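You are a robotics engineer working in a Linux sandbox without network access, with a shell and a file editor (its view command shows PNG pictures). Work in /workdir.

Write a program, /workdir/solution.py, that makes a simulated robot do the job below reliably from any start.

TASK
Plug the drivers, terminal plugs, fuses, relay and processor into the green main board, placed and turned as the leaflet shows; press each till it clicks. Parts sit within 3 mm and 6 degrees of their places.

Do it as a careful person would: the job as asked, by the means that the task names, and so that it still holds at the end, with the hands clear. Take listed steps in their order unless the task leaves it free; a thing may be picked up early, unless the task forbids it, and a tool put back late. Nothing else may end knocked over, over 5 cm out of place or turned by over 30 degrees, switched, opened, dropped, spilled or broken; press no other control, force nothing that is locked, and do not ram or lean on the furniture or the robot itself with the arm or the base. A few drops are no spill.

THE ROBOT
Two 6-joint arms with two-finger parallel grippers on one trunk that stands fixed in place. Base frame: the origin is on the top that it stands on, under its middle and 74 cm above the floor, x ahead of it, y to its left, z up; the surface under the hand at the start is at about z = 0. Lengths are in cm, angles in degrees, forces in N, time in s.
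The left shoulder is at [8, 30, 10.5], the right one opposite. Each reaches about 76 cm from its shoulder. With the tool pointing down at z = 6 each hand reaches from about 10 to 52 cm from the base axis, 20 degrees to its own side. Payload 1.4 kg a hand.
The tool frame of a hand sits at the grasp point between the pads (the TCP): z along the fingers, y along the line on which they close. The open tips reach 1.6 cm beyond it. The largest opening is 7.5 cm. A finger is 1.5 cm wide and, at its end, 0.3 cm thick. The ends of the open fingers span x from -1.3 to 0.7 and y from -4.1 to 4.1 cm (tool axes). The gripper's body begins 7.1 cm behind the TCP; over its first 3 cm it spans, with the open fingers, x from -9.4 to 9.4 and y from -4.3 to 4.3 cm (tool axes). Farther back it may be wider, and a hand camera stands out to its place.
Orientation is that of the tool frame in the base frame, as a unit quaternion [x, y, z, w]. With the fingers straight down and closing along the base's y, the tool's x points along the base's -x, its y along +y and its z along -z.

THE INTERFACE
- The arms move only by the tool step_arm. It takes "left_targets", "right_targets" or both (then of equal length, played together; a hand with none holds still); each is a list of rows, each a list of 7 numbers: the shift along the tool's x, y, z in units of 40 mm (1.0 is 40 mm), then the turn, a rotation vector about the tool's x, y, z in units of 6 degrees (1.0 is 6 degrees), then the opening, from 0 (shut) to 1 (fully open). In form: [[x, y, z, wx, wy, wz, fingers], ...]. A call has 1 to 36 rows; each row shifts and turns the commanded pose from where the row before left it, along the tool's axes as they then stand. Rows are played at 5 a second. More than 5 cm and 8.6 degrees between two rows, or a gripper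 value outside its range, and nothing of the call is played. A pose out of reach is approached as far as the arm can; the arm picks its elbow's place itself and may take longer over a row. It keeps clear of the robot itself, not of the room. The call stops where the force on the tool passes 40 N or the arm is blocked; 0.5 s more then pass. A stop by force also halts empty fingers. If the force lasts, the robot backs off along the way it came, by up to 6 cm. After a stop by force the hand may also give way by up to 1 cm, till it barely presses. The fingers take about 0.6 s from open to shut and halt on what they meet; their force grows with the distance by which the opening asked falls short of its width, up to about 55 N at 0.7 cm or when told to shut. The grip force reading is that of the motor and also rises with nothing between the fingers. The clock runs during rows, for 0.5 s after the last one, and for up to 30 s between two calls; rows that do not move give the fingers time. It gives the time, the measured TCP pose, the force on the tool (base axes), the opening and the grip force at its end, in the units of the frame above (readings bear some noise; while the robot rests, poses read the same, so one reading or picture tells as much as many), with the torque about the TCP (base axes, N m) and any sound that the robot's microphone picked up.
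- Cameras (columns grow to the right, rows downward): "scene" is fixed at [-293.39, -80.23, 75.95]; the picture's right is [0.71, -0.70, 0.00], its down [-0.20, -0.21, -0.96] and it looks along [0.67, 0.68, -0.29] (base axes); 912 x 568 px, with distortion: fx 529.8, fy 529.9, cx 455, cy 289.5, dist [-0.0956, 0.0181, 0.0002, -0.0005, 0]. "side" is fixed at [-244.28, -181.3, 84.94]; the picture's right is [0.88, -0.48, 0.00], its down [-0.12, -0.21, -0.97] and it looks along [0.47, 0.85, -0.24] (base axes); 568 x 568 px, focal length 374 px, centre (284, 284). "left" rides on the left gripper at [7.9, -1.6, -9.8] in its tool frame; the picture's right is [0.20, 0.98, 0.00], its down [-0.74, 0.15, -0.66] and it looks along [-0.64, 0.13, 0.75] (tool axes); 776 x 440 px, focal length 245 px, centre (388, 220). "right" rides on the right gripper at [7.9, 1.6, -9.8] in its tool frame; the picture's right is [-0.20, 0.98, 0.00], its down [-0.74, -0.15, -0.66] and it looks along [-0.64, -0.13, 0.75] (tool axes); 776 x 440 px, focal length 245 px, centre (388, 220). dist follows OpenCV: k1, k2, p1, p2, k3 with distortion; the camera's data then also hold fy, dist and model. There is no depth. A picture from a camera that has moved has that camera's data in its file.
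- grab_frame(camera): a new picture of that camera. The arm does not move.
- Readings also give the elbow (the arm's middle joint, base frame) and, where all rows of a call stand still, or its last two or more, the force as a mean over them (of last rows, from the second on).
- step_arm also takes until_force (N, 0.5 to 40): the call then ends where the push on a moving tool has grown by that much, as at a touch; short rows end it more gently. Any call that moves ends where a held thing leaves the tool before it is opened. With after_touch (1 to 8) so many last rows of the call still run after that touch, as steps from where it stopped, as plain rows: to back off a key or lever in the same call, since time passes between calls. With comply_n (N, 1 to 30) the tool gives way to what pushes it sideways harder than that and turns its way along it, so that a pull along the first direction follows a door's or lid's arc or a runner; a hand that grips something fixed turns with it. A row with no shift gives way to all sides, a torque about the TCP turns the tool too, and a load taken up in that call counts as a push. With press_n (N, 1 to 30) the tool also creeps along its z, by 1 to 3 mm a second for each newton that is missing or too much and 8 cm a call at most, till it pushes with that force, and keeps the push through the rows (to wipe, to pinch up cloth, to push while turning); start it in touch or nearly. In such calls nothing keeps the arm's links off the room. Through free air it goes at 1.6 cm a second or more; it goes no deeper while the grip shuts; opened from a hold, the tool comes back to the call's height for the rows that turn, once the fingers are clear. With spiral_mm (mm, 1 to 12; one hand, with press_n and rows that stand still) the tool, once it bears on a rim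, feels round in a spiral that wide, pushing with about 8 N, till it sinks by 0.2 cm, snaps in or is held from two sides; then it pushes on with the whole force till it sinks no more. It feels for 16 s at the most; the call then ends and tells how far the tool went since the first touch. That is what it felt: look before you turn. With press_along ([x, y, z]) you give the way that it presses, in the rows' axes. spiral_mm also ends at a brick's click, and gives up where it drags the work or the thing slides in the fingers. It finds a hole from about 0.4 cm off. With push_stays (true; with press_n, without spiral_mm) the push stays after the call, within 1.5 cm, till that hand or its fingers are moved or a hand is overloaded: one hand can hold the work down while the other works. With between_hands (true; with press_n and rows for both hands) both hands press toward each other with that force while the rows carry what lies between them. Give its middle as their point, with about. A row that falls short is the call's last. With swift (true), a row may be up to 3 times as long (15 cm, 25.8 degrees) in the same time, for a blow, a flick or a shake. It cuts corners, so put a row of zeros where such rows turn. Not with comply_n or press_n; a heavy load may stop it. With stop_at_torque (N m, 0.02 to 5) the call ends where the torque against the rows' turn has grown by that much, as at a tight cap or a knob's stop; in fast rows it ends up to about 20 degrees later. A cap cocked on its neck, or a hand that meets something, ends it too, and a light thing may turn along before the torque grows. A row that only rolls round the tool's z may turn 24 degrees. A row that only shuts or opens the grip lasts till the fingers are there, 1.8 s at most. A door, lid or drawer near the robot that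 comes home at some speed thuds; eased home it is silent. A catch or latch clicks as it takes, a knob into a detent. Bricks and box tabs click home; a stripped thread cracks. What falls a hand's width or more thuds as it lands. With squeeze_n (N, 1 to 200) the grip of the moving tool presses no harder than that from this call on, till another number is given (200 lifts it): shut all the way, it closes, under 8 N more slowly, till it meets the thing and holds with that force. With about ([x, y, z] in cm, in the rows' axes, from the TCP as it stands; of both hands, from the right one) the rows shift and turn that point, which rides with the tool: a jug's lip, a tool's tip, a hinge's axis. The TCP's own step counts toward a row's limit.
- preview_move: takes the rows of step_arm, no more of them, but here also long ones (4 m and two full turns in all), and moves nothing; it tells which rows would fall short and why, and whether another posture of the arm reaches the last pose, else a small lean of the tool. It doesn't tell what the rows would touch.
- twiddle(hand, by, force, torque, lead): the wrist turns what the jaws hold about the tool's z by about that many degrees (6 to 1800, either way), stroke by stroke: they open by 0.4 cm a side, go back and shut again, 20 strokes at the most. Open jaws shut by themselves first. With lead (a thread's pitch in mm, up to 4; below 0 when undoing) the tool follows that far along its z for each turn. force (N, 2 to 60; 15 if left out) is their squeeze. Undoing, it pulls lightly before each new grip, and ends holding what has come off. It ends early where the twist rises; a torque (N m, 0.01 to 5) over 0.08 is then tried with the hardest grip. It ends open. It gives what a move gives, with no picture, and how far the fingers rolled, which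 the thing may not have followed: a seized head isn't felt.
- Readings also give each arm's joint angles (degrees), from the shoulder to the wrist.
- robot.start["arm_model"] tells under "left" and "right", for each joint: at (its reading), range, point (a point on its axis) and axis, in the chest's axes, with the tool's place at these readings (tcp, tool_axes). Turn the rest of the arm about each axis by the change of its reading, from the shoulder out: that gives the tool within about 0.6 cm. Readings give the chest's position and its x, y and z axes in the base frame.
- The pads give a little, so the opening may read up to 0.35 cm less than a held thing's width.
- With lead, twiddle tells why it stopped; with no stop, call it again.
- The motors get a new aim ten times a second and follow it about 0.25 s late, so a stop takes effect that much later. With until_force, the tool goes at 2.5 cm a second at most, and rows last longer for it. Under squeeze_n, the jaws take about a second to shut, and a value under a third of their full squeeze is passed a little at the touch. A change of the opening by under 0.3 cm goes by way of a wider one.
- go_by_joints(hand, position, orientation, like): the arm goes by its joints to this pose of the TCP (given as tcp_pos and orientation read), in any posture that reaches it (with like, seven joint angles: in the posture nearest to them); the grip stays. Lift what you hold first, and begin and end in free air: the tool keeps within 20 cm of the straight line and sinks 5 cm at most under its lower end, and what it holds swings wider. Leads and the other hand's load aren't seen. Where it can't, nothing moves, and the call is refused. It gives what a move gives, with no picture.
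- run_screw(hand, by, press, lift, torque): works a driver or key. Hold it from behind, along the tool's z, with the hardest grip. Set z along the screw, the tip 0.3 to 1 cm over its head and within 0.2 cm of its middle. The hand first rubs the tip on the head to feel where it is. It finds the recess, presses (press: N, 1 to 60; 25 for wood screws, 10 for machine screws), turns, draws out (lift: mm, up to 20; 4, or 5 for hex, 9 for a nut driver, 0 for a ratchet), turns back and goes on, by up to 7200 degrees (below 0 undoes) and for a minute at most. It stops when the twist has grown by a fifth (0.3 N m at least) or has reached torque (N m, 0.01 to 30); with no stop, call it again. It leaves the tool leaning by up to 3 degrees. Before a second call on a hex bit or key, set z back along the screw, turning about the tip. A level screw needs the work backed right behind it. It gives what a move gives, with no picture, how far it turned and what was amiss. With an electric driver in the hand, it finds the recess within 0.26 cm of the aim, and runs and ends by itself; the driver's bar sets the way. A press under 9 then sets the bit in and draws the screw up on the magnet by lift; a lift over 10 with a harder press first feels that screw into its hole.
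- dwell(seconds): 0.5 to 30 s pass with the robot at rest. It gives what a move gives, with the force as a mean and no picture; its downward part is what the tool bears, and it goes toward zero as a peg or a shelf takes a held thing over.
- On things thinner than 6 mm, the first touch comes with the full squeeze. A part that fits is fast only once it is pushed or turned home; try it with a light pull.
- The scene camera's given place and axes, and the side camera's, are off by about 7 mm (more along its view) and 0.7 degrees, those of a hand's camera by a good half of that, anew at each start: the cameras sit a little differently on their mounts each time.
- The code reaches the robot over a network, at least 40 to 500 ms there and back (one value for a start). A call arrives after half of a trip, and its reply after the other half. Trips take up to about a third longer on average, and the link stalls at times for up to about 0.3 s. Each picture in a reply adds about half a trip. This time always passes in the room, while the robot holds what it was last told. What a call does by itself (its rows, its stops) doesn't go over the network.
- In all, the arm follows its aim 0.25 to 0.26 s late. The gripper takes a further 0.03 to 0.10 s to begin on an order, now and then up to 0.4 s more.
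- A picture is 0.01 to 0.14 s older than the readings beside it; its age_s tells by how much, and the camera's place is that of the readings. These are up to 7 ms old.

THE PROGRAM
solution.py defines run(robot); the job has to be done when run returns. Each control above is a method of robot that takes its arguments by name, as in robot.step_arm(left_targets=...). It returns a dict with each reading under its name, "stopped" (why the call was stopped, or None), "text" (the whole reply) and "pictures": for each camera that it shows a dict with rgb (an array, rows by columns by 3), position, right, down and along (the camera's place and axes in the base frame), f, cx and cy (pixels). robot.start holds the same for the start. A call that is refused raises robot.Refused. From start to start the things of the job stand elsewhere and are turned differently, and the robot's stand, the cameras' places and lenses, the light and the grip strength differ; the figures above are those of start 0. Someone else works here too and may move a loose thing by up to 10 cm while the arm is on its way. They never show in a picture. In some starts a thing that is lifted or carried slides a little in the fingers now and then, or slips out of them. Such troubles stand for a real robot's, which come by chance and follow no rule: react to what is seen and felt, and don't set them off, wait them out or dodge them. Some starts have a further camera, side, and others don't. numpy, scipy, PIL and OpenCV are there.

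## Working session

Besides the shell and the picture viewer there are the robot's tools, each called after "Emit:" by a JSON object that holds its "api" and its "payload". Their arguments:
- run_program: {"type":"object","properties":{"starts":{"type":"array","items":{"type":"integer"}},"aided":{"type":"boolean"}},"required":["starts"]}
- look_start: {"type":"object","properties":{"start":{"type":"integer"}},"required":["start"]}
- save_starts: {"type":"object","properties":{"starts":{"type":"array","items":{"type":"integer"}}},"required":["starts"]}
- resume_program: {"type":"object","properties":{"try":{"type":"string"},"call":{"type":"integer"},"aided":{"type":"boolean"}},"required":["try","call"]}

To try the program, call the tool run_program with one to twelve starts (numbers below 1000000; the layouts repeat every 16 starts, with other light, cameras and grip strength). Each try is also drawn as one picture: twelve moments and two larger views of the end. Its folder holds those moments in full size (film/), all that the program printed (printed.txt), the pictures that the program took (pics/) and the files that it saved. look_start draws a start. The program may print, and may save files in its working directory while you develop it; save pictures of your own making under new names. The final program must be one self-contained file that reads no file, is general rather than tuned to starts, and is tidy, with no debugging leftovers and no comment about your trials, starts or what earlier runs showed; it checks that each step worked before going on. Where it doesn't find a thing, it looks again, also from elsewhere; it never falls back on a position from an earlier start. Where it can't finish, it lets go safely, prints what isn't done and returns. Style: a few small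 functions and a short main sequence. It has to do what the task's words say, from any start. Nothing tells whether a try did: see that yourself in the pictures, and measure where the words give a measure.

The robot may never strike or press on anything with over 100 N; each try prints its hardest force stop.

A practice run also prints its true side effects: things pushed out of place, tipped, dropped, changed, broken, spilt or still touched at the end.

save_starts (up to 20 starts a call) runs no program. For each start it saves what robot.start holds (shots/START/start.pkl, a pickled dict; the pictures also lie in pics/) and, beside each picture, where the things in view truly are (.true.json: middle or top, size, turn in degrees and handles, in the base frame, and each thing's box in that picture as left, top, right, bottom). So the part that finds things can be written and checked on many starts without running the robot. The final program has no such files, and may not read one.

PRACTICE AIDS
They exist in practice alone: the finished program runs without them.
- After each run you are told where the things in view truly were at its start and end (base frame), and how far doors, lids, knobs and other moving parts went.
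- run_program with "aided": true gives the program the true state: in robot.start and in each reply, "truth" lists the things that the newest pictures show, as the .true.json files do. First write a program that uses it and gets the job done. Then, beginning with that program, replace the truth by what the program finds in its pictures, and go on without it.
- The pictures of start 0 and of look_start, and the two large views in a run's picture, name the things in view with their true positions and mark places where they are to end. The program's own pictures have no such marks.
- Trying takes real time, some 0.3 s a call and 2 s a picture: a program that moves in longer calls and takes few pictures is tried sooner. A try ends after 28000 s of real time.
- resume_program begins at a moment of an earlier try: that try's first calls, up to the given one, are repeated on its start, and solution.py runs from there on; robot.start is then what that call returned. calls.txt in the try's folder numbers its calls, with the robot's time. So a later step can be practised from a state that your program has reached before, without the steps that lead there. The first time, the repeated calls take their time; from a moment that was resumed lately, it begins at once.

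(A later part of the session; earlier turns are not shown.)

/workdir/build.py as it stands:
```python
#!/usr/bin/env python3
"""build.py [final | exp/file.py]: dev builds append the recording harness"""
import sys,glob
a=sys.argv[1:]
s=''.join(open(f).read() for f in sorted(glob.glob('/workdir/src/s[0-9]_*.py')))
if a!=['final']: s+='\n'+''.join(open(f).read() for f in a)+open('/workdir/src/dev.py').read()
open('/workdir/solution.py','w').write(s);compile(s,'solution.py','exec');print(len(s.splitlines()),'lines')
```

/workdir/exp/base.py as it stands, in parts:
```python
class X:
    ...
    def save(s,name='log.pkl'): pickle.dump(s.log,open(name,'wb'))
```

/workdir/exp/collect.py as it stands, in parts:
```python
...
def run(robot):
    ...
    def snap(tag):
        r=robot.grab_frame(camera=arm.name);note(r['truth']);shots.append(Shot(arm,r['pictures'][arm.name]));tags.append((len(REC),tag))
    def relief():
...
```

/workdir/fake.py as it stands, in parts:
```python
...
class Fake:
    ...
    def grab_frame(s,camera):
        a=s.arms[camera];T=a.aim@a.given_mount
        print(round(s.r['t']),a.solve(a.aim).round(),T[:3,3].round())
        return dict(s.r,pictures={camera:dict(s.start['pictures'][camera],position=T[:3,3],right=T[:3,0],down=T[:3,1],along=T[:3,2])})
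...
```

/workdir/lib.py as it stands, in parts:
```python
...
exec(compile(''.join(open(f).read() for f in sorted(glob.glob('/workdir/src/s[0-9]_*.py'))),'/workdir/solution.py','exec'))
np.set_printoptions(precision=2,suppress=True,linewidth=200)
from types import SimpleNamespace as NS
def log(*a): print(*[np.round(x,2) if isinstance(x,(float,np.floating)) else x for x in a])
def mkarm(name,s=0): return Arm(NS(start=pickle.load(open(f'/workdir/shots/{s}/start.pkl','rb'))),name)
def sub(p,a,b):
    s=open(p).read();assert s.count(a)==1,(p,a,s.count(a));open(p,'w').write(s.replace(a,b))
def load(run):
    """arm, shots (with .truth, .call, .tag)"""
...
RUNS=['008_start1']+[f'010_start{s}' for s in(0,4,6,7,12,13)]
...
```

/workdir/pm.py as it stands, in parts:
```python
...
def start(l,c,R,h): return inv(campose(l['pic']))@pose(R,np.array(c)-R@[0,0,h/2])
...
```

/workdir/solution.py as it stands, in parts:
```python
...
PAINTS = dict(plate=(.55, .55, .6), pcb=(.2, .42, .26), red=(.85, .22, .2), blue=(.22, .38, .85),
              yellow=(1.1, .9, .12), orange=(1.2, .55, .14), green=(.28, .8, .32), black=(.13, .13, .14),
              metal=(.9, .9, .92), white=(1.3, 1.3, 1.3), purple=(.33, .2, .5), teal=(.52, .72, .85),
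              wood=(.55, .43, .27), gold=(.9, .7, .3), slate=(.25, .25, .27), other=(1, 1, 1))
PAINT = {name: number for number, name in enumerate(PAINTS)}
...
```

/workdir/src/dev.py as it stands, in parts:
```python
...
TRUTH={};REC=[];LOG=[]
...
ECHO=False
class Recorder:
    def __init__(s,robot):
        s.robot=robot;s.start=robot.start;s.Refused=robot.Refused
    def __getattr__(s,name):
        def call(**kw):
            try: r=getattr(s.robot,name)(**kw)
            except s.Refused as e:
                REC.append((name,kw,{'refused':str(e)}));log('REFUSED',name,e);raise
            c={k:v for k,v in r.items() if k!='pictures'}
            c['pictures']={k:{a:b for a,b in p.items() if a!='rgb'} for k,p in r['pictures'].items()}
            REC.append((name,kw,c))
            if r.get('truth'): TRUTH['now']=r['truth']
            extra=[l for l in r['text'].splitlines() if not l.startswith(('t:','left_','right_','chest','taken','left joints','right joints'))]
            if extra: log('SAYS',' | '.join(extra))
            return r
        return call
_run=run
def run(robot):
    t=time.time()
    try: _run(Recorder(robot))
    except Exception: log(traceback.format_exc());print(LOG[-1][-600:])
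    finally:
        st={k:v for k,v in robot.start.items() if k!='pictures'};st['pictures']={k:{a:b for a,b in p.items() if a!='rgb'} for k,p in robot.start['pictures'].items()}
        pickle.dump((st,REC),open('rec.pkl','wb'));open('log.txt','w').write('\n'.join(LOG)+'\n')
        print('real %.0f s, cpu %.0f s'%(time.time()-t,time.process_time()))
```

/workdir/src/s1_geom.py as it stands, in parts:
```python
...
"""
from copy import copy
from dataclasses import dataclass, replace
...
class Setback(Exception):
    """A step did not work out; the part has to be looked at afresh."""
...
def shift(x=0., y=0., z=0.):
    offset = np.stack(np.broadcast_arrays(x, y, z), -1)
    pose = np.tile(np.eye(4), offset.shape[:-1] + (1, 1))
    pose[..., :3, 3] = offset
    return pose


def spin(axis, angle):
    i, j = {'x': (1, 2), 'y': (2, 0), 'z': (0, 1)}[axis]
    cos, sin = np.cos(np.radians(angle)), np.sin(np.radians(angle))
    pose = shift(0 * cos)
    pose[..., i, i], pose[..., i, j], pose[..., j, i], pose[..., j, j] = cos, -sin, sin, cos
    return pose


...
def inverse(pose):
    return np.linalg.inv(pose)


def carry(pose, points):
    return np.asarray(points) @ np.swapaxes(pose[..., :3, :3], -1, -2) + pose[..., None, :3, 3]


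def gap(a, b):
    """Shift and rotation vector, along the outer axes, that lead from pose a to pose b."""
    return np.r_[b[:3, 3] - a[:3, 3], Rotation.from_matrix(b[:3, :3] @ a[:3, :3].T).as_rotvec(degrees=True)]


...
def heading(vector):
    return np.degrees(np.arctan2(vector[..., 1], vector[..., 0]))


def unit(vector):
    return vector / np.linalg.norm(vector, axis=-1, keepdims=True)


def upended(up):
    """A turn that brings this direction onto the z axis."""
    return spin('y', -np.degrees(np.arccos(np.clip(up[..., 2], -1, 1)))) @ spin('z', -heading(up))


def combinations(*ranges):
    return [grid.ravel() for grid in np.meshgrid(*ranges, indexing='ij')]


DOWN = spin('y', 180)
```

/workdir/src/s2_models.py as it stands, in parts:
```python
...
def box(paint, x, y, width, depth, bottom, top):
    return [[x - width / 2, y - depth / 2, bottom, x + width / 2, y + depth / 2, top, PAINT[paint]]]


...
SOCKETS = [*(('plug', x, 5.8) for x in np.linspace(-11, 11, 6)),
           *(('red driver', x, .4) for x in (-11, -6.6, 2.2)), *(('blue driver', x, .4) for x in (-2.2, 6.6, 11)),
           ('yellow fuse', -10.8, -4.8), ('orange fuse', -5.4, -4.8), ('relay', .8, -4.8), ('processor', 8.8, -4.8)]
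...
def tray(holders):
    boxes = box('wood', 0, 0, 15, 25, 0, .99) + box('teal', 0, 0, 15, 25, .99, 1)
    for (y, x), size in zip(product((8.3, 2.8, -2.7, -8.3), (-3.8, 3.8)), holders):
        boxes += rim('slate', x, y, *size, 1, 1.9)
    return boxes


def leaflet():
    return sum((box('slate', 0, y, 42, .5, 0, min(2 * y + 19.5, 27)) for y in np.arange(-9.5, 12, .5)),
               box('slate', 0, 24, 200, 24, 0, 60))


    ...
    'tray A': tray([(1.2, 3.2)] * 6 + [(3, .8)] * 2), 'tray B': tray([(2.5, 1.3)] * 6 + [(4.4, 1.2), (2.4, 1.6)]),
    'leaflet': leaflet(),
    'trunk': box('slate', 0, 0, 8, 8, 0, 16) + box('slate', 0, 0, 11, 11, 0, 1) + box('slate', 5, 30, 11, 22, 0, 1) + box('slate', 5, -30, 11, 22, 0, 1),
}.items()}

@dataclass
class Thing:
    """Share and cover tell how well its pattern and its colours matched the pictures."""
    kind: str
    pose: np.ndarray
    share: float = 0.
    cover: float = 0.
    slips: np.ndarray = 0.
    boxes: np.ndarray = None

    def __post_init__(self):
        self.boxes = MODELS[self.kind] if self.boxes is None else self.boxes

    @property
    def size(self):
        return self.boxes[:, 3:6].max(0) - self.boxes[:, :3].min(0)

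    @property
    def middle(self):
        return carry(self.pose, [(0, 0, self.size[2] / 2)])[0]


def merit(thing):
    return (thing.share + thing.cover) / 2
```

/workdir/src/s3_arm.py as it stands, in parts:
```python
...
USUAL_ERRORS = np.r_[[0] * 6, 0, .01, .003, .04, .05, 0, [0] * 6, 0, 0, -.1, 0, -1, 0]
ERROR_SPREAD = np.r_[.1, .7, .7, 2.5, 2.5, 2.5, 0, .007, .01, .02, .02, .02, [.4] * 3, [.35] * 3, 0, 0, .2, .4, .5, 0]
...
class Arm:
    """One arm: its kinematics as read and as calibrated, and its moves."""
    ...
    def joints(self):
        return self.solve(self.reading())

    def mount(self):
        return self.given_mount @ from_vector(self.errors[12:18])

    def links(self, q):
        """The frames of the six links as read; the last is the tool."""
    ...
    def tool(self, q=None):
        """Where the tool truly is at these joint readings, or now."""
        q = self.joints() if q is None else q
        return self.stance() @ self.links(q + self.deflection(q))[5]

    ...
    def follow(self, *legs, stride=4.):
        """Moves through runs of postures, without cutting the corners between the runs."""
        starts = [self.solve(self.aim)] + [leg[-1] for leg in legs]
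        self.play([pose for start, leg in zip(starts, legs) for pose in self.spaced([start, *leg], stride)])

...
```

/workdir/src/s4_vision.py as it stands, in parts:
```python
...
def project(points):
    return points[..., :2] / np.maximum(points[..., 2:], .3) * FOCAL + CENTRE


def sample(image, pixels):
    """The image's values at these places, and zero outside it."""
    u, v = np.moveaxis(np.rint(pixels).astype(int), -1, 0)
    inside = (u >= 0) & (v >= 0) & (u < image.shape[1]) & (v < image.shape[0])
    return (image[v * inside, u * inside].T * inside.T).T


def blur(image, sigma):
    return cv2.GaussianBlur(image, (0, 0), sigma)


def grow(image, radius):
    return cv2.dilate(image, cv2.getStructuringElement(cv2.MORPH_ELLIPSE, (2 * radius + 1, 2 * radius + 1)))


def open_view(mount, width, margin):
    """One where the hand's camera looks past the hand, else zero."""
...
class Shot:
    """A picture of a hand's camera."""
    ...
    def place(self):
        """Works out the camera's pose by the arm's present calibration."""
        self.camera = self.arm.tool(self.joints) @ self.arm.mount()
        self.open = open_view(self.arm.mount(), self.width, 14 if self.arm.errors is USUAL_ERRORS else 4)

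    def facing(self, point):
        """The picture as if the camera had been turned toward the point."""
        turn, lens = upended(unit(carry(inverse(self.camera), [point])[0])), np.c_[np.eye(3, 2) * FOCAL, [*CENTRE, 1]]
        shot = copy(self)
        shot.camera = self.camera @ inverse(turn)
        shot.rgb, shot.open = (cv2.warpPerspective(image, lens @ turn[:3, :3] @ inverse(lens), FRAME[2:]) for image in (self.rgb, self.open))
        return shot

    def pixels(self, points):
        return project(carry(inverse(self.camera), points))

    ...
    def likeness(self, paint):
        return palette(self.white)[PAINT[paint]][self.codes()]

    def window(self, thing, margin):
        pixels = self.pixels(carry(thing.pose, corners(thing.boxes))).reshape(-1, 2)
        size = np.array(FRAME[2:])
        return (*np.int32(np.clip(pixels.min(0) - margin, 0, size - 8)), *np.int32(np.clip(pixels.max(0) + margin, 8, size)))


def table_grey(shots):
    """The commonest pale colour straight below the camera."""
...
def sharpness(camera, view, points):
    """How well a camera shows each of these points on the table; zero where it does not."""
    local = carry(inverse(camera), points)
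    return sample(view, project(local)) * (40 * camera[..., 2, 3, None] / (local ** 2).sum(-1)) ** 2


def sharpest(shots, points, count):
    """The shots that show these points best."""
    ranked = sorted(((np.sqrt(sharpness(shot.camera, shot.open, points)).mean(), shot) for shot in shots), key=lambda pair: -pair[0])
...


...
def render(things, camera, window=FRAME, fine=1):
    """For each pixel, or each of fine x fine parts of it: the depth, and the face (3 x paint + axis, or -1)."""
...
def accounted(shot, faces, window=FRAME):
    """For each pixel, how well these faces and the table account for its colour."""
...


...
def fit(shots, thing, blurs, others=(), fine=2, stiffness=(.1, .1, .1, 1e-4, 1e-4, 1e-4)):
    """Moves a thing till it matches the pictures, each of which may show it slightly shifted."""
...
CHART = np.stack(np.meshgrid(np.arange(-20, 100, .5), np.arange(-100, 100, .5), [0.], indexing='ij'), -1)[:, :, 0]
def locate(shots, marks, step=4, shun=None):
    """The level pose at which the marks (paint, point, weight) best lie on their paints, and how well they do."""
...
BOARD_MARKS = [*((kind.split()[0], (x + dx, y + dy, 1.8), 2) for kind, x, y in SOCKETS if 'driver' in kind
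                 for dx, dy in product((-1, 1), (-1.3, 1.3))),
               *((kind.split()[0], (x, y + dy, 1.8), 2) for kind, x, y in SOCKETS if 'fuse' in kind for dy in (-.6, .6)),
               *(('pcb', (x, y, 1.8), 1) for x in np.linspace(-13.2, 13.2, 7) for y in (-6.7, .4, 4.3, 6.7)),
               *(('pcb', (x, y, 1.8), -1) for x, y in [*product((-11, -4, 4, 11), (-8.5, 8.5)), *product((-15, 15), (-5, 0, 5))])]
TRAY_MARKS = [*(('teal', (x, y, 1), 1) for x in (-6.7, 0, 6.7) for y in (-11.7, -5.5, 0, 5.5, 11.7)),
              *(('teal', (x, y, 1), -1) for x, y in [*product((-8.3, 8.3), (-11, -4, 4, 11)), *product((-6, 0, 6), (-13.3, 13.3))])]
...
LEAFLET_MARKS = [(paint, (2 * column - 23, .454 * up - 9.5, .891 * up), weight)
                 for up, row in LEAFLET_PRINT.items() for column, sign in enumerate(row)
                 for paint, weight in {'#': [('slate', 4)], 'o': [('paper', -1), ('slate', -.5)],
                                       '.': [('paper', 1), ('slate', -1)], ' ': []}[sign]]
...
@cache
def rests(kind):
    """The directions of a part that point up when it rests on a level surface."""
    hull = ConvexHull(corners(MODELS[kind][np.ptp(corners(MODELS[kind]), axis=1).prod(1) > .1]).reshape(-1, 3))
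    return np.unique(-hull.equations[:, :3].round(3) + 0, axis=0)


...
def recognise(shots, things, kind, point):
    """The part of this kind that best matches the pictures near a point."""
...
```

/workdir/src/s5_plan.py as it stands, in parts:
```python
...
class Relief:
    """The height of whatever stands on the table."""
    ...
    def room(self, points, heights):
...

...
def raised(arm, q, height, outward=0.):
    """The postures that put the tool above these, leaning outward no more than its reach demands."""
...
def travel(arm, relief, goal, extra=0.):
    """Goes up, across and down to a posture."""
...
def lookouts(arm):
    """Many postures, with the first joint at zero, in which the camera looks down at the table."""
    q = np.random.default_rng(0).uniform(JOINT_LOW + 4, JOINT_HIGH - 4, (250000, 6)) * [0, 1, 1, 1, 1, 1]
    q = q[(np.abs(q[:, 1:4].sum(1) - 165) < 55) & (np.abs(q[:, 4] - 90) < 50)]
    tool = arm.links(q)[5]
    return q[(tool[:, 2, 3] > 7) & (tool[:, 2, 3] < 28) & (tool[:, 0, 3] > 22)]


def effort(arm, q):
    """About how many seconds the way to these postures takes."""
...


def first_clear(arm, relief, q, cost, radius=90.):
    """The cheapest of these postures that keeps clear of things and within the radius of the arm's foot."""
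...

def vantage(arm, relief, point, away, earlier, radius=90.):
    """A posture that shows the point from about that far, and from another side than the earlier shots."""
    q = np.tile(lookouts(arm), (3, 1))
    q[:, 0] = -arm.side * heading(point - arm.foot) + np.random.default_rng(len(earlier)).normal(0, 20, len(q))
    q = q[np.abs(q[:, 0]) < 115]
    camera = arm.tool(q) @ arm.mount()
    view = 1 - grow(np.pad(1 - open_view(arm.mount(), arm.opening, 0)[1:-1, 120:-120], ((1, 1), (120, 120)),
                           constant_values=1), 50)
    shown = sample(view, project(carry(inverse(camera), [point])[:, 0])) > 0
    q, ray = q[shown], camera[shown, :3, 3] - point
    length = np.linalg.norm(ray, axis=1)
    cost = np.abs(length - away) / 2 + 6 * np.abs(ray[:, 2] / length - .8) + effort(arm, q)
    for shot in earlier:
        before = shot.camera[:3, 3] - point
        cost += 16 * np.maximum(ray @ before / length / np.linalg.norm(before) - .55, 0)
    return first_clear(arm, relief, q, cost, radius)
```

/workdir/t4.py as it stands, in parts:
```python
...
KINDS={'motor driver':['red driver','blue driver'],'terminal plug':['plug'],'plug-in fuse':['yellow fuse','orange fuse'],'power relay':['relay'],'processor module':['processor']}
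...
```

```bash
cd /workdir && export OMP_NUM_THREADS=1 PYTHONUNBUFFERED=1 && cat > e.py <<'E'
from lib import sub
p='src/s5_plan.py'
s=open(p).read();a=s.index('def vantage')
open(p,'w').write(s[:a]+'''def vantage(arm, relief, points, away, earlier, radius):
    """A posture that shows the points from about that far above, and otherwise than the earlier shots did."""
    middle = points.mean(0)
    q = np.tile(lookouts(arm), (3, 1))
    q[:, 0] = -arm.side * heading(middle - arm.foot) + CHANCE.normal(0, 20, len(q))
    camera = arm.tool(q) @ arm.mount()
    ray = camera[:, :3, 3] - middle
    useful = (np.abs(q[:, 0]) < 115) & (np.linalg.norm(ray, axis=1) < away + 15)
    q, camera, ray = q[useful], camera[useful], ray[useful]
    shown = sample(open_view(arm.mount(), arm.opening, 14), project(carry(inverse(camera), points))).mean(1)
    cost = np.abs(np.linalg.norm(ray, axis=1) - away) / 2 + 25 * np.maximum(.78 - unit(ray)[:, 2], 0) - 25 * shown + effort(arm, q)
    for shot in earlier:
        alike = 16 * np.maximum(unit(ray) @ unit(shot.camera[:3, 3] - middle) - .55, 0)
        cost += alike / len(earlier) + 8 * np.exp(-np.linalg.norm((q - shot.joints) * [1, 1, 1, 1, 1, .5], axis=1) / 50)
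    return first_clear(arm, relief, q, cost, radius)


def overview(arm, relief, earlier, radius):
    """A posture that shows much of what the earlier shots left out of the arm's range."""
    points = np.stack(combinations(np.arange(-6, 82, 4.), np.arange(-20, 76, 4.) * arm.side, [1]), -1)
    points = points[np.linalg.norm(points - arm.foot, axis=1) < 74]
    view = open_view(arm.mount(), arm.opening, 14)
    seen = sum((np.minimum(sharpness(shot.camera, view, points), 1) for shot in earlier), np.zeros(len(points)))
    q = CHANCE.permutation(lookouts(arm))[:3000]
    q[:, 0] = CHANCE.uniform(-60, 90, len(q))
    gain = np.minimum(sharpness(arm.tool(q) @ arm.mount(), view, points), 1) @ np.exp(-2 * seen)
    return first_clear(arm, relief, q, -gain / (effort(arm, q) + 8), radius)
''')
sub(p,"np.random.default_rng(0).uniform","CHANCE.uniform")
sub('src/s1_geom.py',"DOWN = spin('y', 180)\n","DOWN = spin('y', 180)\nCHANCE = np.random.default_rng(0)\n")
sub('src/s1_geom.py',"def upended",'''def levelled(pose):
    return shift(*pose[:2, 3]) @ spin('z', heading(pose[:3, 0]))


def upended''')
sub('src/s2_models.py',"    'leaflet': leaflet(),\n","    'leaflet': leaflet(), 'idle arm': box('slate', 14, 0, 44, 12, 0, 45),\n")
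sub('src/s2_models.py',"""

def merit""","""
    @property
    def corners(self):
        return carry(self.pose, corners(self.boxes))


def merit""")
sub('src/s5_plan.py',"carry(thing.pose, corners(thing.boxes))","thing.corners")
sub('src/s4_vision.py',"carry(thing.pose, corners(thing.boxes))","thing.corners")
sub('src/s4_vision.py',"@cache\ndef rests",'''def hints(shots, things, kind):
    """A chart of where the colour of this kind shows in a small patch that nothing known accounts for."""
    paint = dict(plug='green', relay='black', processor='purple').get(kind, kind.split()[0])
    points, sums = CHART + [0, 0, 1.4], np.zeros(CHART.shape)
    for shot in shots:
        usual = accounted(shot, render(things, shot.camera)[1])
        layers = np.dstack([np.maximum(shot.likeness(paint) - usual, 0), 1 - usual, np.ones_like(usual)])
        sums += sample(blur(layers, 2), shot.pixels(points)) * np.sqrt(sharpness(shot.camera, shot.open, points))[..., None]
    own, strange = np.moveaxis(sums[..., :2] / (sums[..., 2:] + .3), 2, 0)
    return (blur(own, 2.5) - blur(own, 7)) * (1 - blur(strange, 8)) * (4 if kind == 'processor' else 1)


@cache
def rests''')
open('src/s6_scene.py','w').write('''

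# ---------------------------------------------------------------- keeping track of the table

def calibrate(arm, sights):
    """Sets the arm's errors so that all sights (a shot, the board's pose before its camera) put the board in
    one level place. Gives that place and the misfit of each sight."""
    q, seen = np.array([shot.joints for shot, _ in sights]), np.array([pose for _, pose in sights])
    middles = [shift(*BOARD_POINTS[sample(shot.open, project(carry(pose, BOARD_POINTS))) > 0].mean(0)) for shot, pose in sights]
    first = levelled(sights[-1][0].camera @ seen[-1])

    def misfits(values):
        arm.errors = USUAL_ERRORS + values[3:] * ERROR_SPREAD
        board = first @ shift(*values[:2]) @ spin('z', values[2])
        gaps = [gap(board @ middle, pose @ middle) for pose, middle in zip(arm.tool(q) @ arm.mount() @ seen, middles)]
        return board, np.array(gaps) / np.repeat([.06, .18], 3)

    best = least_squares(lambda values: np.r_[misfits(values)[1].ravel(), values], np.zeros(27), loss='soft_l1', f_scale=2)
    board, gaps = misfits(best.x)
    return board, np.abs(gaps).max(1)


def find_board(shot, board, others=()):
    """The board as this picture shows it, where it was or anywhere else; None if it does not."""
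    for anywhere in (False, True):
        pose = locate([shot], BOARD_MARKS)[0] if anywhere else board.pose
        found = fit([shot], replace(board, pose=pose), (6, 5, 4, 3, 2, 2, 1.5, 1, 1, .6, .6), others, fine=1)
        if found.share > .35:
            return found
    return None


def find_trays(shots):
    trays, pose = [], None
    for _ in range(2):
        pose, score = locate(shots, TRAY_MARKS, shun=pose)
        if score > .2:
            views = sharpest(shots, carry(pose, [point for _, point, _ in TRAY_MARKS]), 3)
            trays.append(max((fit(views, Thing(kind, pose @ spin('z', turn)), (4, 3, 2, 1, 1), fine=1, stiffness=(0, 0, 1e9, 1e9, 1e9, 0))
                              for kind in ('tray A', 'tray B') for turn in (0, 180)), key=lambda tray: tray.cover))
    return trays


class Bench:
    """The working arm, and what is known of the things before it."""

    def __init__(self, arm, idle):
        self.arm, self.white, self.board = arm, None, None
        self.body = [Thing('trunk', np.eye(4)), Thing('idle arm', levelled(idle.links(idle.joints())[0]))]
        self.leaflets, self.trays, self.loose, self.empty = [], [], [], list(SOCKETS)

    def things(self, without=None):
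        return [thing for thing in (self.board, *self.trays, *self.loose) if thing and thing is not without]

    def relief(self, without=None):
        return Relief(self.body + self.leaflets + self.things(without))

    def snap(self):
        return Shot(self.arm, self.arm.robot.grab_frame(camera=self.arm.name)['pictures'][self.arm.name], self.white)

    def look_around(self, earlier, count):
        """Adds pictures of the whole table; till the leaflet is found the arm keeps near its foot."""
        shots, relief = list(earlier), self.relief()
        for _ in range(count):
            travel(self.arm, relief, overview(self.arm, relief, shots, 58 if self.leaflets else 42), 1)
            shots.append(self.snap())
        return shots

    def look_at(self, points, away, earlier=()):
        relief, radius = self.relief(), np.linalg.norm((points.mean(0) - self.arm.foot)[:2]) + 5
        travel(self.arm, relief, vantage(self.arm, relief, points, away, earlier, max(radius, 52) if self.leaflets else 45), .5)
        return self.snap()

    def sight_board(self, earlier=()):
        shot = self.look_at(carry(self.board.pose, BOARD_POINTS), 22, earlier)
        return shot, find_board(shot, self.board)

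    def calibrate(self):
        """Looks at the board in many postures till the sights agree; gives the pictures."""
        shots, sights = [], []
        for _ in range(25):
            shot, board = self.sight_board(shots)
            shots.append(shot)
            if board:
                sights.append((shot, inverse(shot.camera) @ board.pose))
                pose, misfits = calibrate(self.arm, sights)
                log('calibrate', board.share, misfits, shot.joints.round())
                while misfits.max() > 6 and len(sights) > 1:
                    sights = [sight for sight, misfit in zip(sights[1:], misfits[1:]) if misfit < misfits.max()] or sights[-1:]
                    pose, misfits = calibrate(self.arm, sights)
                self.board.pose = pose
            if len(sights) == 10:
                return shots
        raise Setback('the main board cannot be made out')

    def survey(self):
        """Finds the main board, calibrates the arm on it, then finds everything else."""
        shots = self.look_around([], 4)
        self.white = table_grey(shots)
        for shot in shots:
            shot.white = self.white
        pose, score = locate(shots, BOARD_MARKS)
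        log('board', score, gap(np.eye(4), pose))
        if score < .15:
            raise Setback('the main board is not in sight')
        self.board = Thing('main board', pose)
        shots += self.calibrate()
        for shot in shots:
            shot.place()
        self.find_leaflet(shots)
        self.resurvey(shots[-10:], 6)

    def find_leaflet(self, shots):
        pose, score = locate(shots, LEAFLET_MARKS, 2)
        log('leaflet', score, gap(np.eye(4), pose))
        if score > .18:
            self.leaflets = [Thing('leaflet', pose)]

    def resurvey(self, earlier=(), count=10):
        shots = self.look_around(earlier, count)
        self.find_leaflet(shots)
        self.trays = find_trays(shots)
        self.take_stock(shots, self.arm.foot, 82)

    def take_stock(self, shots, centre, radius):
        """Finds afresh the loose parts that these pictures show within a circle."""
        def inside(points):
            return (np.linalg.norm((points - centre)[..., :2], axis=-1) < radius) & (
                sum(sample(1 - grow(1 - shot.open, 10), shot.pixels(points)) for shot in shots) > 0)

        self.loose = [part for part in self.loose if not inside(part.middle[None])[0]]
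        tall = Relief(self.body[:1] + self.leaflets)
        for kind, wanted in Counter(kind for kind, _, _ in self.empty).items():
            untried, chart, found = inside(CHART + [0, 0, 1.4]) & (tall.room(CHART, tall.fine) > -.5), None, 0
            for _ in range(wanted + 4):
                chart = hints(shots, self.things(), kind) if chart is None else chart
                if found == wanted or (chart * untried).max() < .04:
                    break
                point = CHART.reshape(-1, 3)[(chart * untried).argmax()] + [0, 0, 1.4]
                part = recognise(sharpest(shots, around(point, 1.5), 3), self.things(), kind, point)
                log('stock', kind, (chart * untried).max(), point, self.is_new(part), describe(self, part))
                if self.is_new(part):
                    self.loose.append(part)
                    chart, found = None, found + 1
                else:
                    untried &= np.linalg.norm((CHART - point)[..., :2], axis=-1) > 2.5
            surplus = [part for part in self.loose if part.kind == kind][:-wanted]
            self.loose = [part for part in self.loose if part not in surplus]

    def is_new(self, part):
        """Whether a match is good, could lie there, and is not a part already known."""
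        return (part.share > .3 and part.cover > (.02 if part.kind == 'processor' else .1) and -1.2 < part.corners[..., 2].min() < 5.5
                and all(np.linalg.norm(part.middle - other.middle) > 1 for other in self.loose))
''')
sub('src/s1_geom.py','from copy','from collections import Counter\nfrom copy')
sub('src/s1_geom.py','def combinations','''def around(point, radius):
    """The point, and others near it on its level."""
    return point + np.stack(combinations(*[np.linspace(-radius, radius, 3)] * 2, [0]), -1)


def combinations''')
sub('src/s2_models.py','@dataclass\n','@dataclass(eq=False)\n')
sub('src/s4_vision.py','TRAY_MARKS = ','BOARD_POINTS = np.array([point for _, point, _ in BOARD_MARKS])\nTRAY_MARKS = ')
sub('src/dev.py','class Recorder','''NAMES={'driver':'motor driver','plug':'terminal plug','fuse':'plug-in fuse','relay':'power relay','processor':'processor module'}
def describe(bench,part):
    s=f'{part.kind} at {part.middle} r {np.linalg.norm((part.middle-bench.arm.foot)[:2]):.0f} up {part.pose[2,:3]} yaw {heading(part.pose[:3,0]):.0f} sh {part.share:.2f} cv {part.cover:.2f}'
    T=[t for t in TRUTH.get('all',[]) if t['name']==NAMES[part.kind.split()[-1]]]
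    if T and 'board' in TRUTH:
        b=TRUTH['board'];P=Thing(part.kind,shift(*b['centre'][:2])@spin('z',b['yaw'])@inverse(bench.board.pose)@part.pose);t=min(T[::-1],key=lambda t:np.linalg.norm(P.middle-t['centre']))
        per=180 if ' ' in part.kind else 360
        s+=f" | d {P.middle-t['centre']} tilt {np.degrees(np.arccos(P.pose[2,2])):.0f}/{t['tilt']} dyaw {(heading(P.pose[:3,0])-t['yaw']+per/2)%per-per/2:.0f}"
    return s
def note(tr):
    TRUTH['now']=tr;TRUTH['all']=(TRUTH.get('all',[])+tr)[-400:]
    for t in tr:
        if 'main' in t['name']: TRUTH['board']=t
class Recorder''')
sub('src/dev.py',"TRUTH['now']=r['truth']","note(r['truth'])")
sub('build.py',"if a!=['final']:","if a==['final']: s=''.join(l for l in s.splitlines(True) if not l.lstrip().startswith('log('))\nelse:")
sub('lib.py',"np.set_print","_d=open('/workdir/src/dev.py').read();TRUTH={};exec(_d[_d.index('NAMES='):_d.index('class Recorder')])\nnp.set_print")
open('exp/survey.py','w').write('''

def run(robot):
    arms = [Arm(robot, name) for name in ('left', 'right')]
    sc=[locate([Shot(arm, robot.start['pictures'][arm.name])], BOARD_MARKS)[1] for arm in arms];log('arms',sc)
    arm,idle=arms if sc[0]>sc[1] else arms[::-1]
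    idle.follow(raised(idle,idle.joints()[None],0,min(0,21-np.linalg.norm((idle.aim[:3,3]-idle.foot)[:2]))))
    bench=Bench(arm,idle);bench.survey()
    print(arm.name,len(bench.loose),arm.reply['t'])
    pickle.dump((arm.name,arm.errors,[(t.kind,t.pose) for t in bench.body+bench.leaflets+bench.things()]),open('scene.pkl','wb'));np.save('errors.npy',arm.errors);np.save('board.npy',bench.board.pose)
''')
E
python3 e.py; cat > t8.py <<'E'
from lib import *
import lib
def one(run):
    arm,S=load(run);S=S[:18] if run<'011' else S[-16:];t=time.time();TRUTH.clear();L=[]
    lib.log=lambda *a:L.append(' '.join(str(np.round(x,2)) if isinstance(x,(float,np.floating)) else str(x) for x in a))
    for s in S: note(s.truth)
    b=Bench(arm,mkarm('left' if arm.name=='right' else 'right'));b.board=Thing('main board',np.load(f'runs/{run}/board.npy'));b.find_leaflet(S);b.trays=find_trays(S);b.take_stock(S,arm.foot,82)
    return '\n'.join(L)+f'\n== {run} {len(b.loose)} {time.time()-t:.0f}'
if __name__=='__main__':
    from multiprocessing import Pool
    print('\n'.join(Pool(2).map(one,sys.argv[1:],1)))
E
python3 t8.py 010_start7 010_start12; cat > t.py <<'E'
from lib import *
for s in range(16):
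    o=[]
    for h in('left','right'):
        a=mkarm(h,s);o.append(locate([Shot(a,a.robot.start['pictures'][h])],BOARD_MARKS)[1])
    print(s,np.array(o),end=';')
E
python3 t.py
```

```text
leaflet 0.36 [  55.5   -7.     0.    -0.    -0.  -136. ]
stock plug 0.18 [40.   1.5  1.4] True plug at [40.07  1.47  1.12] r 44 up [0.06 0.01 1.  ] yaw 30 sh 0.83 cv 0.42 | d [-0.21 -0.09 -0.18] tilt 4/0 dyaw 0
stock plug 0.18 [41.  -3.   1.4] True plug at [40.8  -2.84  1.16] r 48 up [-0.   -0.03  1.  ] yaw -146 sh 0.81 cv 0.38 | d [-0.34 -0.1  -0.14] tilt 2/0 dyaw -0
stock plug 0.16 [11.5 -1.5  1.4] True plug at [11.71 -1.69  1.29] r 32 up [-0.03 -0.18  0.98] yaw 91 sh 0.87 cv 0.18 | d [-0.11  0.23 -0.01] tilt 10/0 dyaw -0
stock plug 0.15 [33.5 -3.   1.4] True plug at [33.3  -2.37  2.06] r 42 up [-0.01  0.02  1.  ] yaw -166 sh 0.85 cv 0.38 | d [-0.33 -0.03 -0.24] tilt 1/0 dyaw -1
stock plug 0.15 [28.  -1.5  1.4] True plug at [28.35 -1.09  2.81] r 38 up [ 0.01  0.04 -1.  ] yaw -46 sh 0.64 cv 0.48 | d [-0.36  0.01  0.51] tilt 178/0 dyaw 1
stock plug 0.13 [12.   4.   1.4] True plug at [12.55  3.71  2.15] r 27 up [ 0.04 -0.19  0.98] yaw -14 sh 0.75 cv 0.19 | d [-0.3   0.03 -0.15] tilt 11/0 dyaw 1
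stock red driver 0.31 [53.5 19.5  1.4] True red driver at [53.49 19.64  0.98] r 49 up [-0.09  0.03  1.  ] yaw 10 sh 0.65 cv 0.58 | d [-0.05 -0.3  -0.22] tilt 5/0 dyaw -1
stock red driver 0.29 [70.5 29.   1.4] True red driver at [70.2  28.84  1.26] r 64 up [ 0.   -0.01  1.  ] yaw -174 sh 0.84 cv 0.71 | d [-0.32 -0.53  0.06] tilt 1/0 dyaw 2
stock red driver 0.28 [50.5 49.5  1.4] True red driver at [49.72 49.07  2.17] r 48 up [-0.16  0.05  0.99] yaw 13 sh 0.67 cv 0.59 | d [ 0.08 -0.22 -0.03] tilt 10/0 dyaw 0
stock blue driver 0.31 [48.  34.   1.4] True blue driver at [47.98 33.94  1.26] r 42 up [-0.03 -0.01  1.  ] yaw 54 sh 0.79 cv 0.59 | d [-0.06 -0.23  0.06] tilt 2/0 dyaw 1
stock blue driver 0.32 [42.5 41.   1.4] True blue driver at [42.28 40.9   1.19] r 38 up [-0.01 -0.03  1.  ] yaw 74 sh 0.76 cv 0.59 | d [ 0.13 -0.09 -0.01] tilt 2/0 dyaw 0
stock blue driver 0.29 [65.5 33.5  1.4] True blue driver at [64.4  32.91  2.15] r 58 up [-0.05 -0.02  1.  ] yaw 26 sh 0.67 cv 0.52 | d [-0.05 -0.28 -0.05] tilt 3/0 dyaw -6
stock yellow fuse 0.2 [64.  26.5  1.4] True yellow fuse at [64.08 26.38  0.74] r 58 up [0.09 0.97 0.21] yaw 169 sh 0.79 cv 0.98 | d [-0.26 -0.31 -0.16] tilt 78/80 dyaw -2
stock orange fuse 0.21 [68.5 49.   1.4] True orange fuse at [69.12 49.15  0.32] r 66 up [ 0.02 -1.    0.07] yaw -34 sh 0.92 cv 0.93 | d [-0.02 -0.41 -0.08] tilt 86/90 dyaw -2
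stock relay 0.16 [10.5 14.5  1.4] False relay at [ 9.91 14.61  1.66] r 16 up [ 0.03 -0.05  1.  ] yaw 110 sh 0.87 cv -0.17 | d [-0.19  0.26  0.06] tilt 3/0 dyaw -1
stock relay 0.16 [ 32.5 -39.5   1.4] True relay at [ 33.46 -38.94   2.31] r 74 up [ 0.01  0.85 -0.53] yaw 152 sh 0.92 cv 0.81 | d [ 22.63 -53.6    0.71] tilt 122/0 dyaw 41
stock processor 0.17 [40.5  9.5  1.4] False processor at [42.91  9.    0.95] r 42 up [ 0.   -0.01  1.  ] yaw -150 sh 0.90 cv 0.00 | d [-0.16 -0.2  -0.05] tilt 0/0 dyaw -1
stock processor 0.11 [43.  11.   1.4] False processor at [42.86  9.09  0.79] r 42 up [0.   0.01 1.  ] yaw -150 sh 0.89 cv -0.08 | d [-0.22 -0.1  -0.21] tilt 1/0 dyaw -1
stock processor 0.08 [40.   7.   1.4] False processor at [42.8   9.02  0.49] r 42 up [0.   0.01 1.  ] yaw -150 sh 0.83 cv -0.08 | d [-0.28 -0.17 -0.51] tilt 1/0 dyaw -0
== 010_start7 15 64
leaflet 0.39 [ 63. -12.   0.   0.   0. -44.]
stock plug 0.21 [ 39.  -57.5   1.4] True plug at [ 39.04 -57.43   1.23] r 43 up [0.01 0.01 1.  ] yaw -31 sh 0.90 cv 0.41 | d [-0.21 -0.06 -0.07] tilt 1/0 dyaw -1
stock plug 0.21 [ 52.  -22.    1.4] True plug at [ 51.97 -21.98   1.63] r 47 up [ 0.01  0.09 -1.  ] yaw -46 sh 0.79 cv 0.49 | d [ 0.11 -0.36  0.33] tilt 175/0 dyaw 179
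stock plug 0.21 [ 58.5 -26.5   1.4] True plug at [ 58.17 -26.75   1.3 ] r 52 up [-0.02 -0.06  1.  ] yaw -32 sh 0.83 cv 0.35 | d [-0.09 -0.45  0.  ] tilt 4/0 dyaw -1
stock plug 0.2 [ 69.5 -42.5   1.4] True plug at [ 69.64 -42.82   1.39] r 65 up [-0.05  0.12 -0.99] yaw -58 sh 0.81 cv 0.32 | d [ 0.17 -0.44  0.09] tilt 173/0 dyaw -2
stock plug 0.2 [ 49.  -18.    1.4] True plug at [ 48.78 -18.49   1.22] r 44 up [ 0.02 -0.05  1.  ] yaw -6 sh 0.87 cv 0.36 | d [ 0.09 -0.3  -0.08] tilt 3/0 dyaw -2
stock plug 0.19 [ 69.  -49.5   1.4] True plug at [ 68.25 -49.2    1.89] r 65 up [-0.02 -0.1   0.99] yaw -131 sh 0.93 cv 0.28 | d [-0.75 -0.1   0.59] tilt 6/0 dyaw 2
stock red driver 0.32 [ 16.  -25.5   1.4] True red driver at [ 16.   -25.57   1.19] r 11 up [ 0.03 -0.01  1.  ] yaw 105 sh 0.72 cv 0.65 | d [-0.03  0.16 -0.01] tilt 2/0 dyaw -2
stock red driver 0.31 [ -0.5 -18.    1.4] True red driver at [  0.41 -18.04   1.53] r 13 up [-0.19 -0.06  0.98] yaw -11 sh 0.80 cv 0.57 | d [0.74 0.39 0.33] tilt 12/0 dyaw -0
stock red driver 0.3 [ 12.5 -32.    1.4] True red driver at [ 12.63 -32.2    1.18] r 7 up [-0.05  0.06  1.  ] yaw 121 sh 0.85 cv 0.68 | d [-0.02  0.19 -0.02] tilt 4/0 dyaw 3
stock blue driver 0.29 [ 44.  -14.5   1.4] True blue driver at [ 43.94 -14.25   0.94] r 41 up [0.03 0.07 1.  ] yaw 123 sh 0.77 cv 0.55 | d [ 0.12 -0.17 -0.26] tilt 4/0 dyaw -1
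stock blue driver 0.28 [13.   2.   1.4] False blue driver at [12.6   2.12  0.14] r 33 up [0.12 0.14 0.98] yaw -103 sh 0.79 cv 0.52 | d [-0.09  0.2  -1.06] tilt 10/0 dyaw 1
stock blue driver 0.27 [ 6.5 -6.5  1.4] True blue driver at [ 5.86 -6.34  0.98] r 24 up [0.07 0.23 0.97] yaw 81 sh 0.79 cv 0.48 | d [ 0.11  0.27 -0.22] tilt 14/0 dyaw -1
stock blue driver 0.08 [15.5  1.5  1.4] False blue driver at [12.63  2.11  0.2 ] r 33 up [0.11 0.14 0.98] yaw -103 sh 0.77 cv 0.52 | d [-0.06  0.19 -1.  ] tilt 10/0 dyaw 1
stock blue driver 0.06 [10.5  2.5  1.4] True blue driver at [12.96  2.06  0.74] r 33 up [-0.11 -0.43  0.9 ] yaw -106 sh 0.78 cv 0.52 | d [ 0.28  0.14 -0.46] tilt 26/0 dyaw -2
stock yellow fuse 0.24 [21.   1.   1.4] True yellow fuse at [20.98  0.69  1.45] r 34 up [-0.1  -0.99  0.06] yaw -34 sh 0.91 cv 1.42 | d [0.16 0.01 0.05] tilt 86/90 dyaw -0
stock orange fuse 0.21 [21.  -8.5  1.4] True orange fuse at [20.85 -8.3   1.66] r 26 up [-0.04  1.    0.09] yaw 85 sh 0.93 cv 1.06 | d [0.26 0.02 0.26] tilt 85/90 dyaw 1
stock relay 0.26 [ 63.  -53.    1.4] True relay at [ 63.05 -52.96   1.72] r 61 up [-0.02 -0.05  1.  ] yaw -92 sh 0.90 cv 0.33 | d [-0.42 -0.15  0.12] tilt 3/0 dyaw 0
stock processor 0.2 [ 41.5 -60.5   1.4] False processor at [ 42.78 -62.04   1.13] r 49 up [-0.03  0.03  1.  ] yaw 47 sh 0.79 cv -0.09 | d [-0.46 -0.04  0.13] tilt 2/0 dyaw -1
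stock processor 0.07 [ 40.5 -63.    1.4] False processor at [ 42.51 -61.74   1.53] r 48 up [-0.03  0.09  1.  ] yaw 47 sh 0.82 cv -0.19 | d [-0.73  0.28  0.53] tilt 5/0 dyaw -1
stock processor 0.05 [ 44.  -59.5   1.4] False processor at [ 43.72 -61.67   0.15] r 49 up [-0.4  -0.01  0.91] yaw -42 sh 0.69 cv -0.16 | d [ 0.48  0.32 -0.85] tilt 24/0 dyaw -90
stock processor 0.05 [ 39.  -60.    1.4] False processor at [ 42.41 -61.53   0.24] r 48 up [ 0.69  0.51 -0.51] yaw -166 sh 0.76 cv -0.20 | d [-0.83  0.49 -0.76] tilt 121/0 dyaw 146
== 010_start12 15 70
0 [0.12 0.02];1 [0.08 0.01];2 [0.14 0.02];3 [0.06 0.01];4 [0.01 0.04];5 [0.11 0.02];6 [0.01 0.07];7 [0.08 0.02];8 [0.1  0.02];9 [0.02 0.04];10 [0.06 0.01];11 [0.01 0.07];12 [0.01 0.06];13 [0.01 0.06];14 [0.01 0.11];15 [0.08 0.02];
```

```bash
cd /workdir && export OMP_NUM_THREADS=1 PYTHONUNBUFFERED=1
cat > t5.py <<'E'
from lib import *
from t4 import KINDS
def one(run):
    arm,S=load(run);B=np.load(f'runs/{run}/board.npy');tr=[t for s in S for t in s.truth if 'main' in t['name']][-1];A=B@inverse(shift(*tr['centre'][:2])@spin('z',tr['yaw']))
    things=[Thing('main board',B)]+[Thing(*t) for t in pickle.load(open(f'runs/{run}/trays.pkl','rb'))];px={}
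    for t in [s.tag for s in S if isinstance(s.tag,dict) and s.tag['name'] in('power relay','processor module')][::2]:
        k=KINDS[t['name']][0];p=carry(A,[t['centre']])[0]
        for s in sharpest(S,around(p,2),8):
            s=s.facing(p);T=max((fit([s],Thing(k,A@shift(*t['centre'])@spin('z',t['yaw'])@spin('x',sg*t['tilt'])@shift(*-Thing(k,np.eye(4)).middle)),(4,3,2,2,1.5,1,1,.7),things) for sg in(1,-1)),key=lambda T:T.share)
            if T.share<.55: continue
            F=render([T],s.camera)[1];f=F//3;hsv=cv2.cvtColor(s.rgb/np.float32(s.white),cv2.COLOR_RGB2HSV);f[(grow(np.uint8(f>=0),20)>grow(np.uint8(f>=0),3))&(hsv[...,1]<.2)]=PAINT['table']
            for q in np.unique(f[f>=0]):
                m=(f==q)&(s.open>0)
                if m.any(): v=hsv[m];px.setdefault(k+':'+list(PAINTS)[q],[]).append(v[np.random.randint(len(v),size=100)])
    return px
if __name__=='__main__':
    from multiprocessing import Pool
    R=Pool(2).map(one,RUNS[1:],1)
    for k in sorted({k for r in R for k in r}):
        v=np.vstack([x for r in R for x in r.get(k,[])]);v[:,0]=(v[:,0]+35)%360-35;print(f'{k:18s}',len(v)//100,*[np.percentile(v[:,i],[3,12,25,50,75,88,97]).round(2 if i else 0) for i in range(3)])
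E
python3 t5.py
```

```text
processor:gold     5 [ 54. 251. 260. 263. 265. 266. 282.] [0.01 0.05 0.18 0.39 0.49 0.51 0.61] [0.03 0.11 0.15 0.29 0.34 0.5  0.59]
processor:metal    19 [-23.   3.  35. 223. 243. 262. 305.] [0.01 0.02 0.03 0.05 0.08 0.11 0.15] [0.42 0.56 0.68 0.85 1.31 1.39 1.68]
processor:plate    19 [-32. -23.  -7. 215. 246. 277. 319.] [0.02 0.03 0.03 0.04 0.07 0.09 0.11] [0.42 0.56 0.66 0.77 1.06 1.26 1.43]
processor:purple   19 [131. 234. 249. 261. 264. 266. 272.] [0.01 0.07 0.12 0.25 0.47 0.55 0.59] [0.2  0.29 0.35 0.45 0.58 0.72 1.07]
processor:red      19 [-16.  -5.  -2.   1.   2.   3.   6.] [0.12 0.23 0.36 0.53 0.64 0.77 0.81] [0.51 0.66 0.78 0.92 1.02 1.14 1.27]
processor:table    19 [  0.  31.  48.  80. 156. 211. 270.] [0.   0.   0.01 0.01 0.02 0.03 0.04] [0.42 0.58 0.71 0.9  1.02 1.08 1.13]
relay:black        18 [-18.  10.  27. 151. 216. 246. 301.] [0.01 0.02 0.03 0.07 0.12 0.16 0.29] [0.12 0.15 0.17 0.21 0.32 0.44 0.55]
relay:table        18 [  4.  24.  46.  98. 206. 224. 274.] [0.   0.01 0.01 0.02 0.08 0.12 0.18] [0.17 0.34 0.54 0.74 0.98 1.09 1.18]
relay:white        14 [-28. -11.  11.  55. 261. 287. 317.] [0.01 0.01 0.02 0.02 0.04 0.05 0.09] [0.21 0.32 0.53 0.75 0.92 1.04 1.16]
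```

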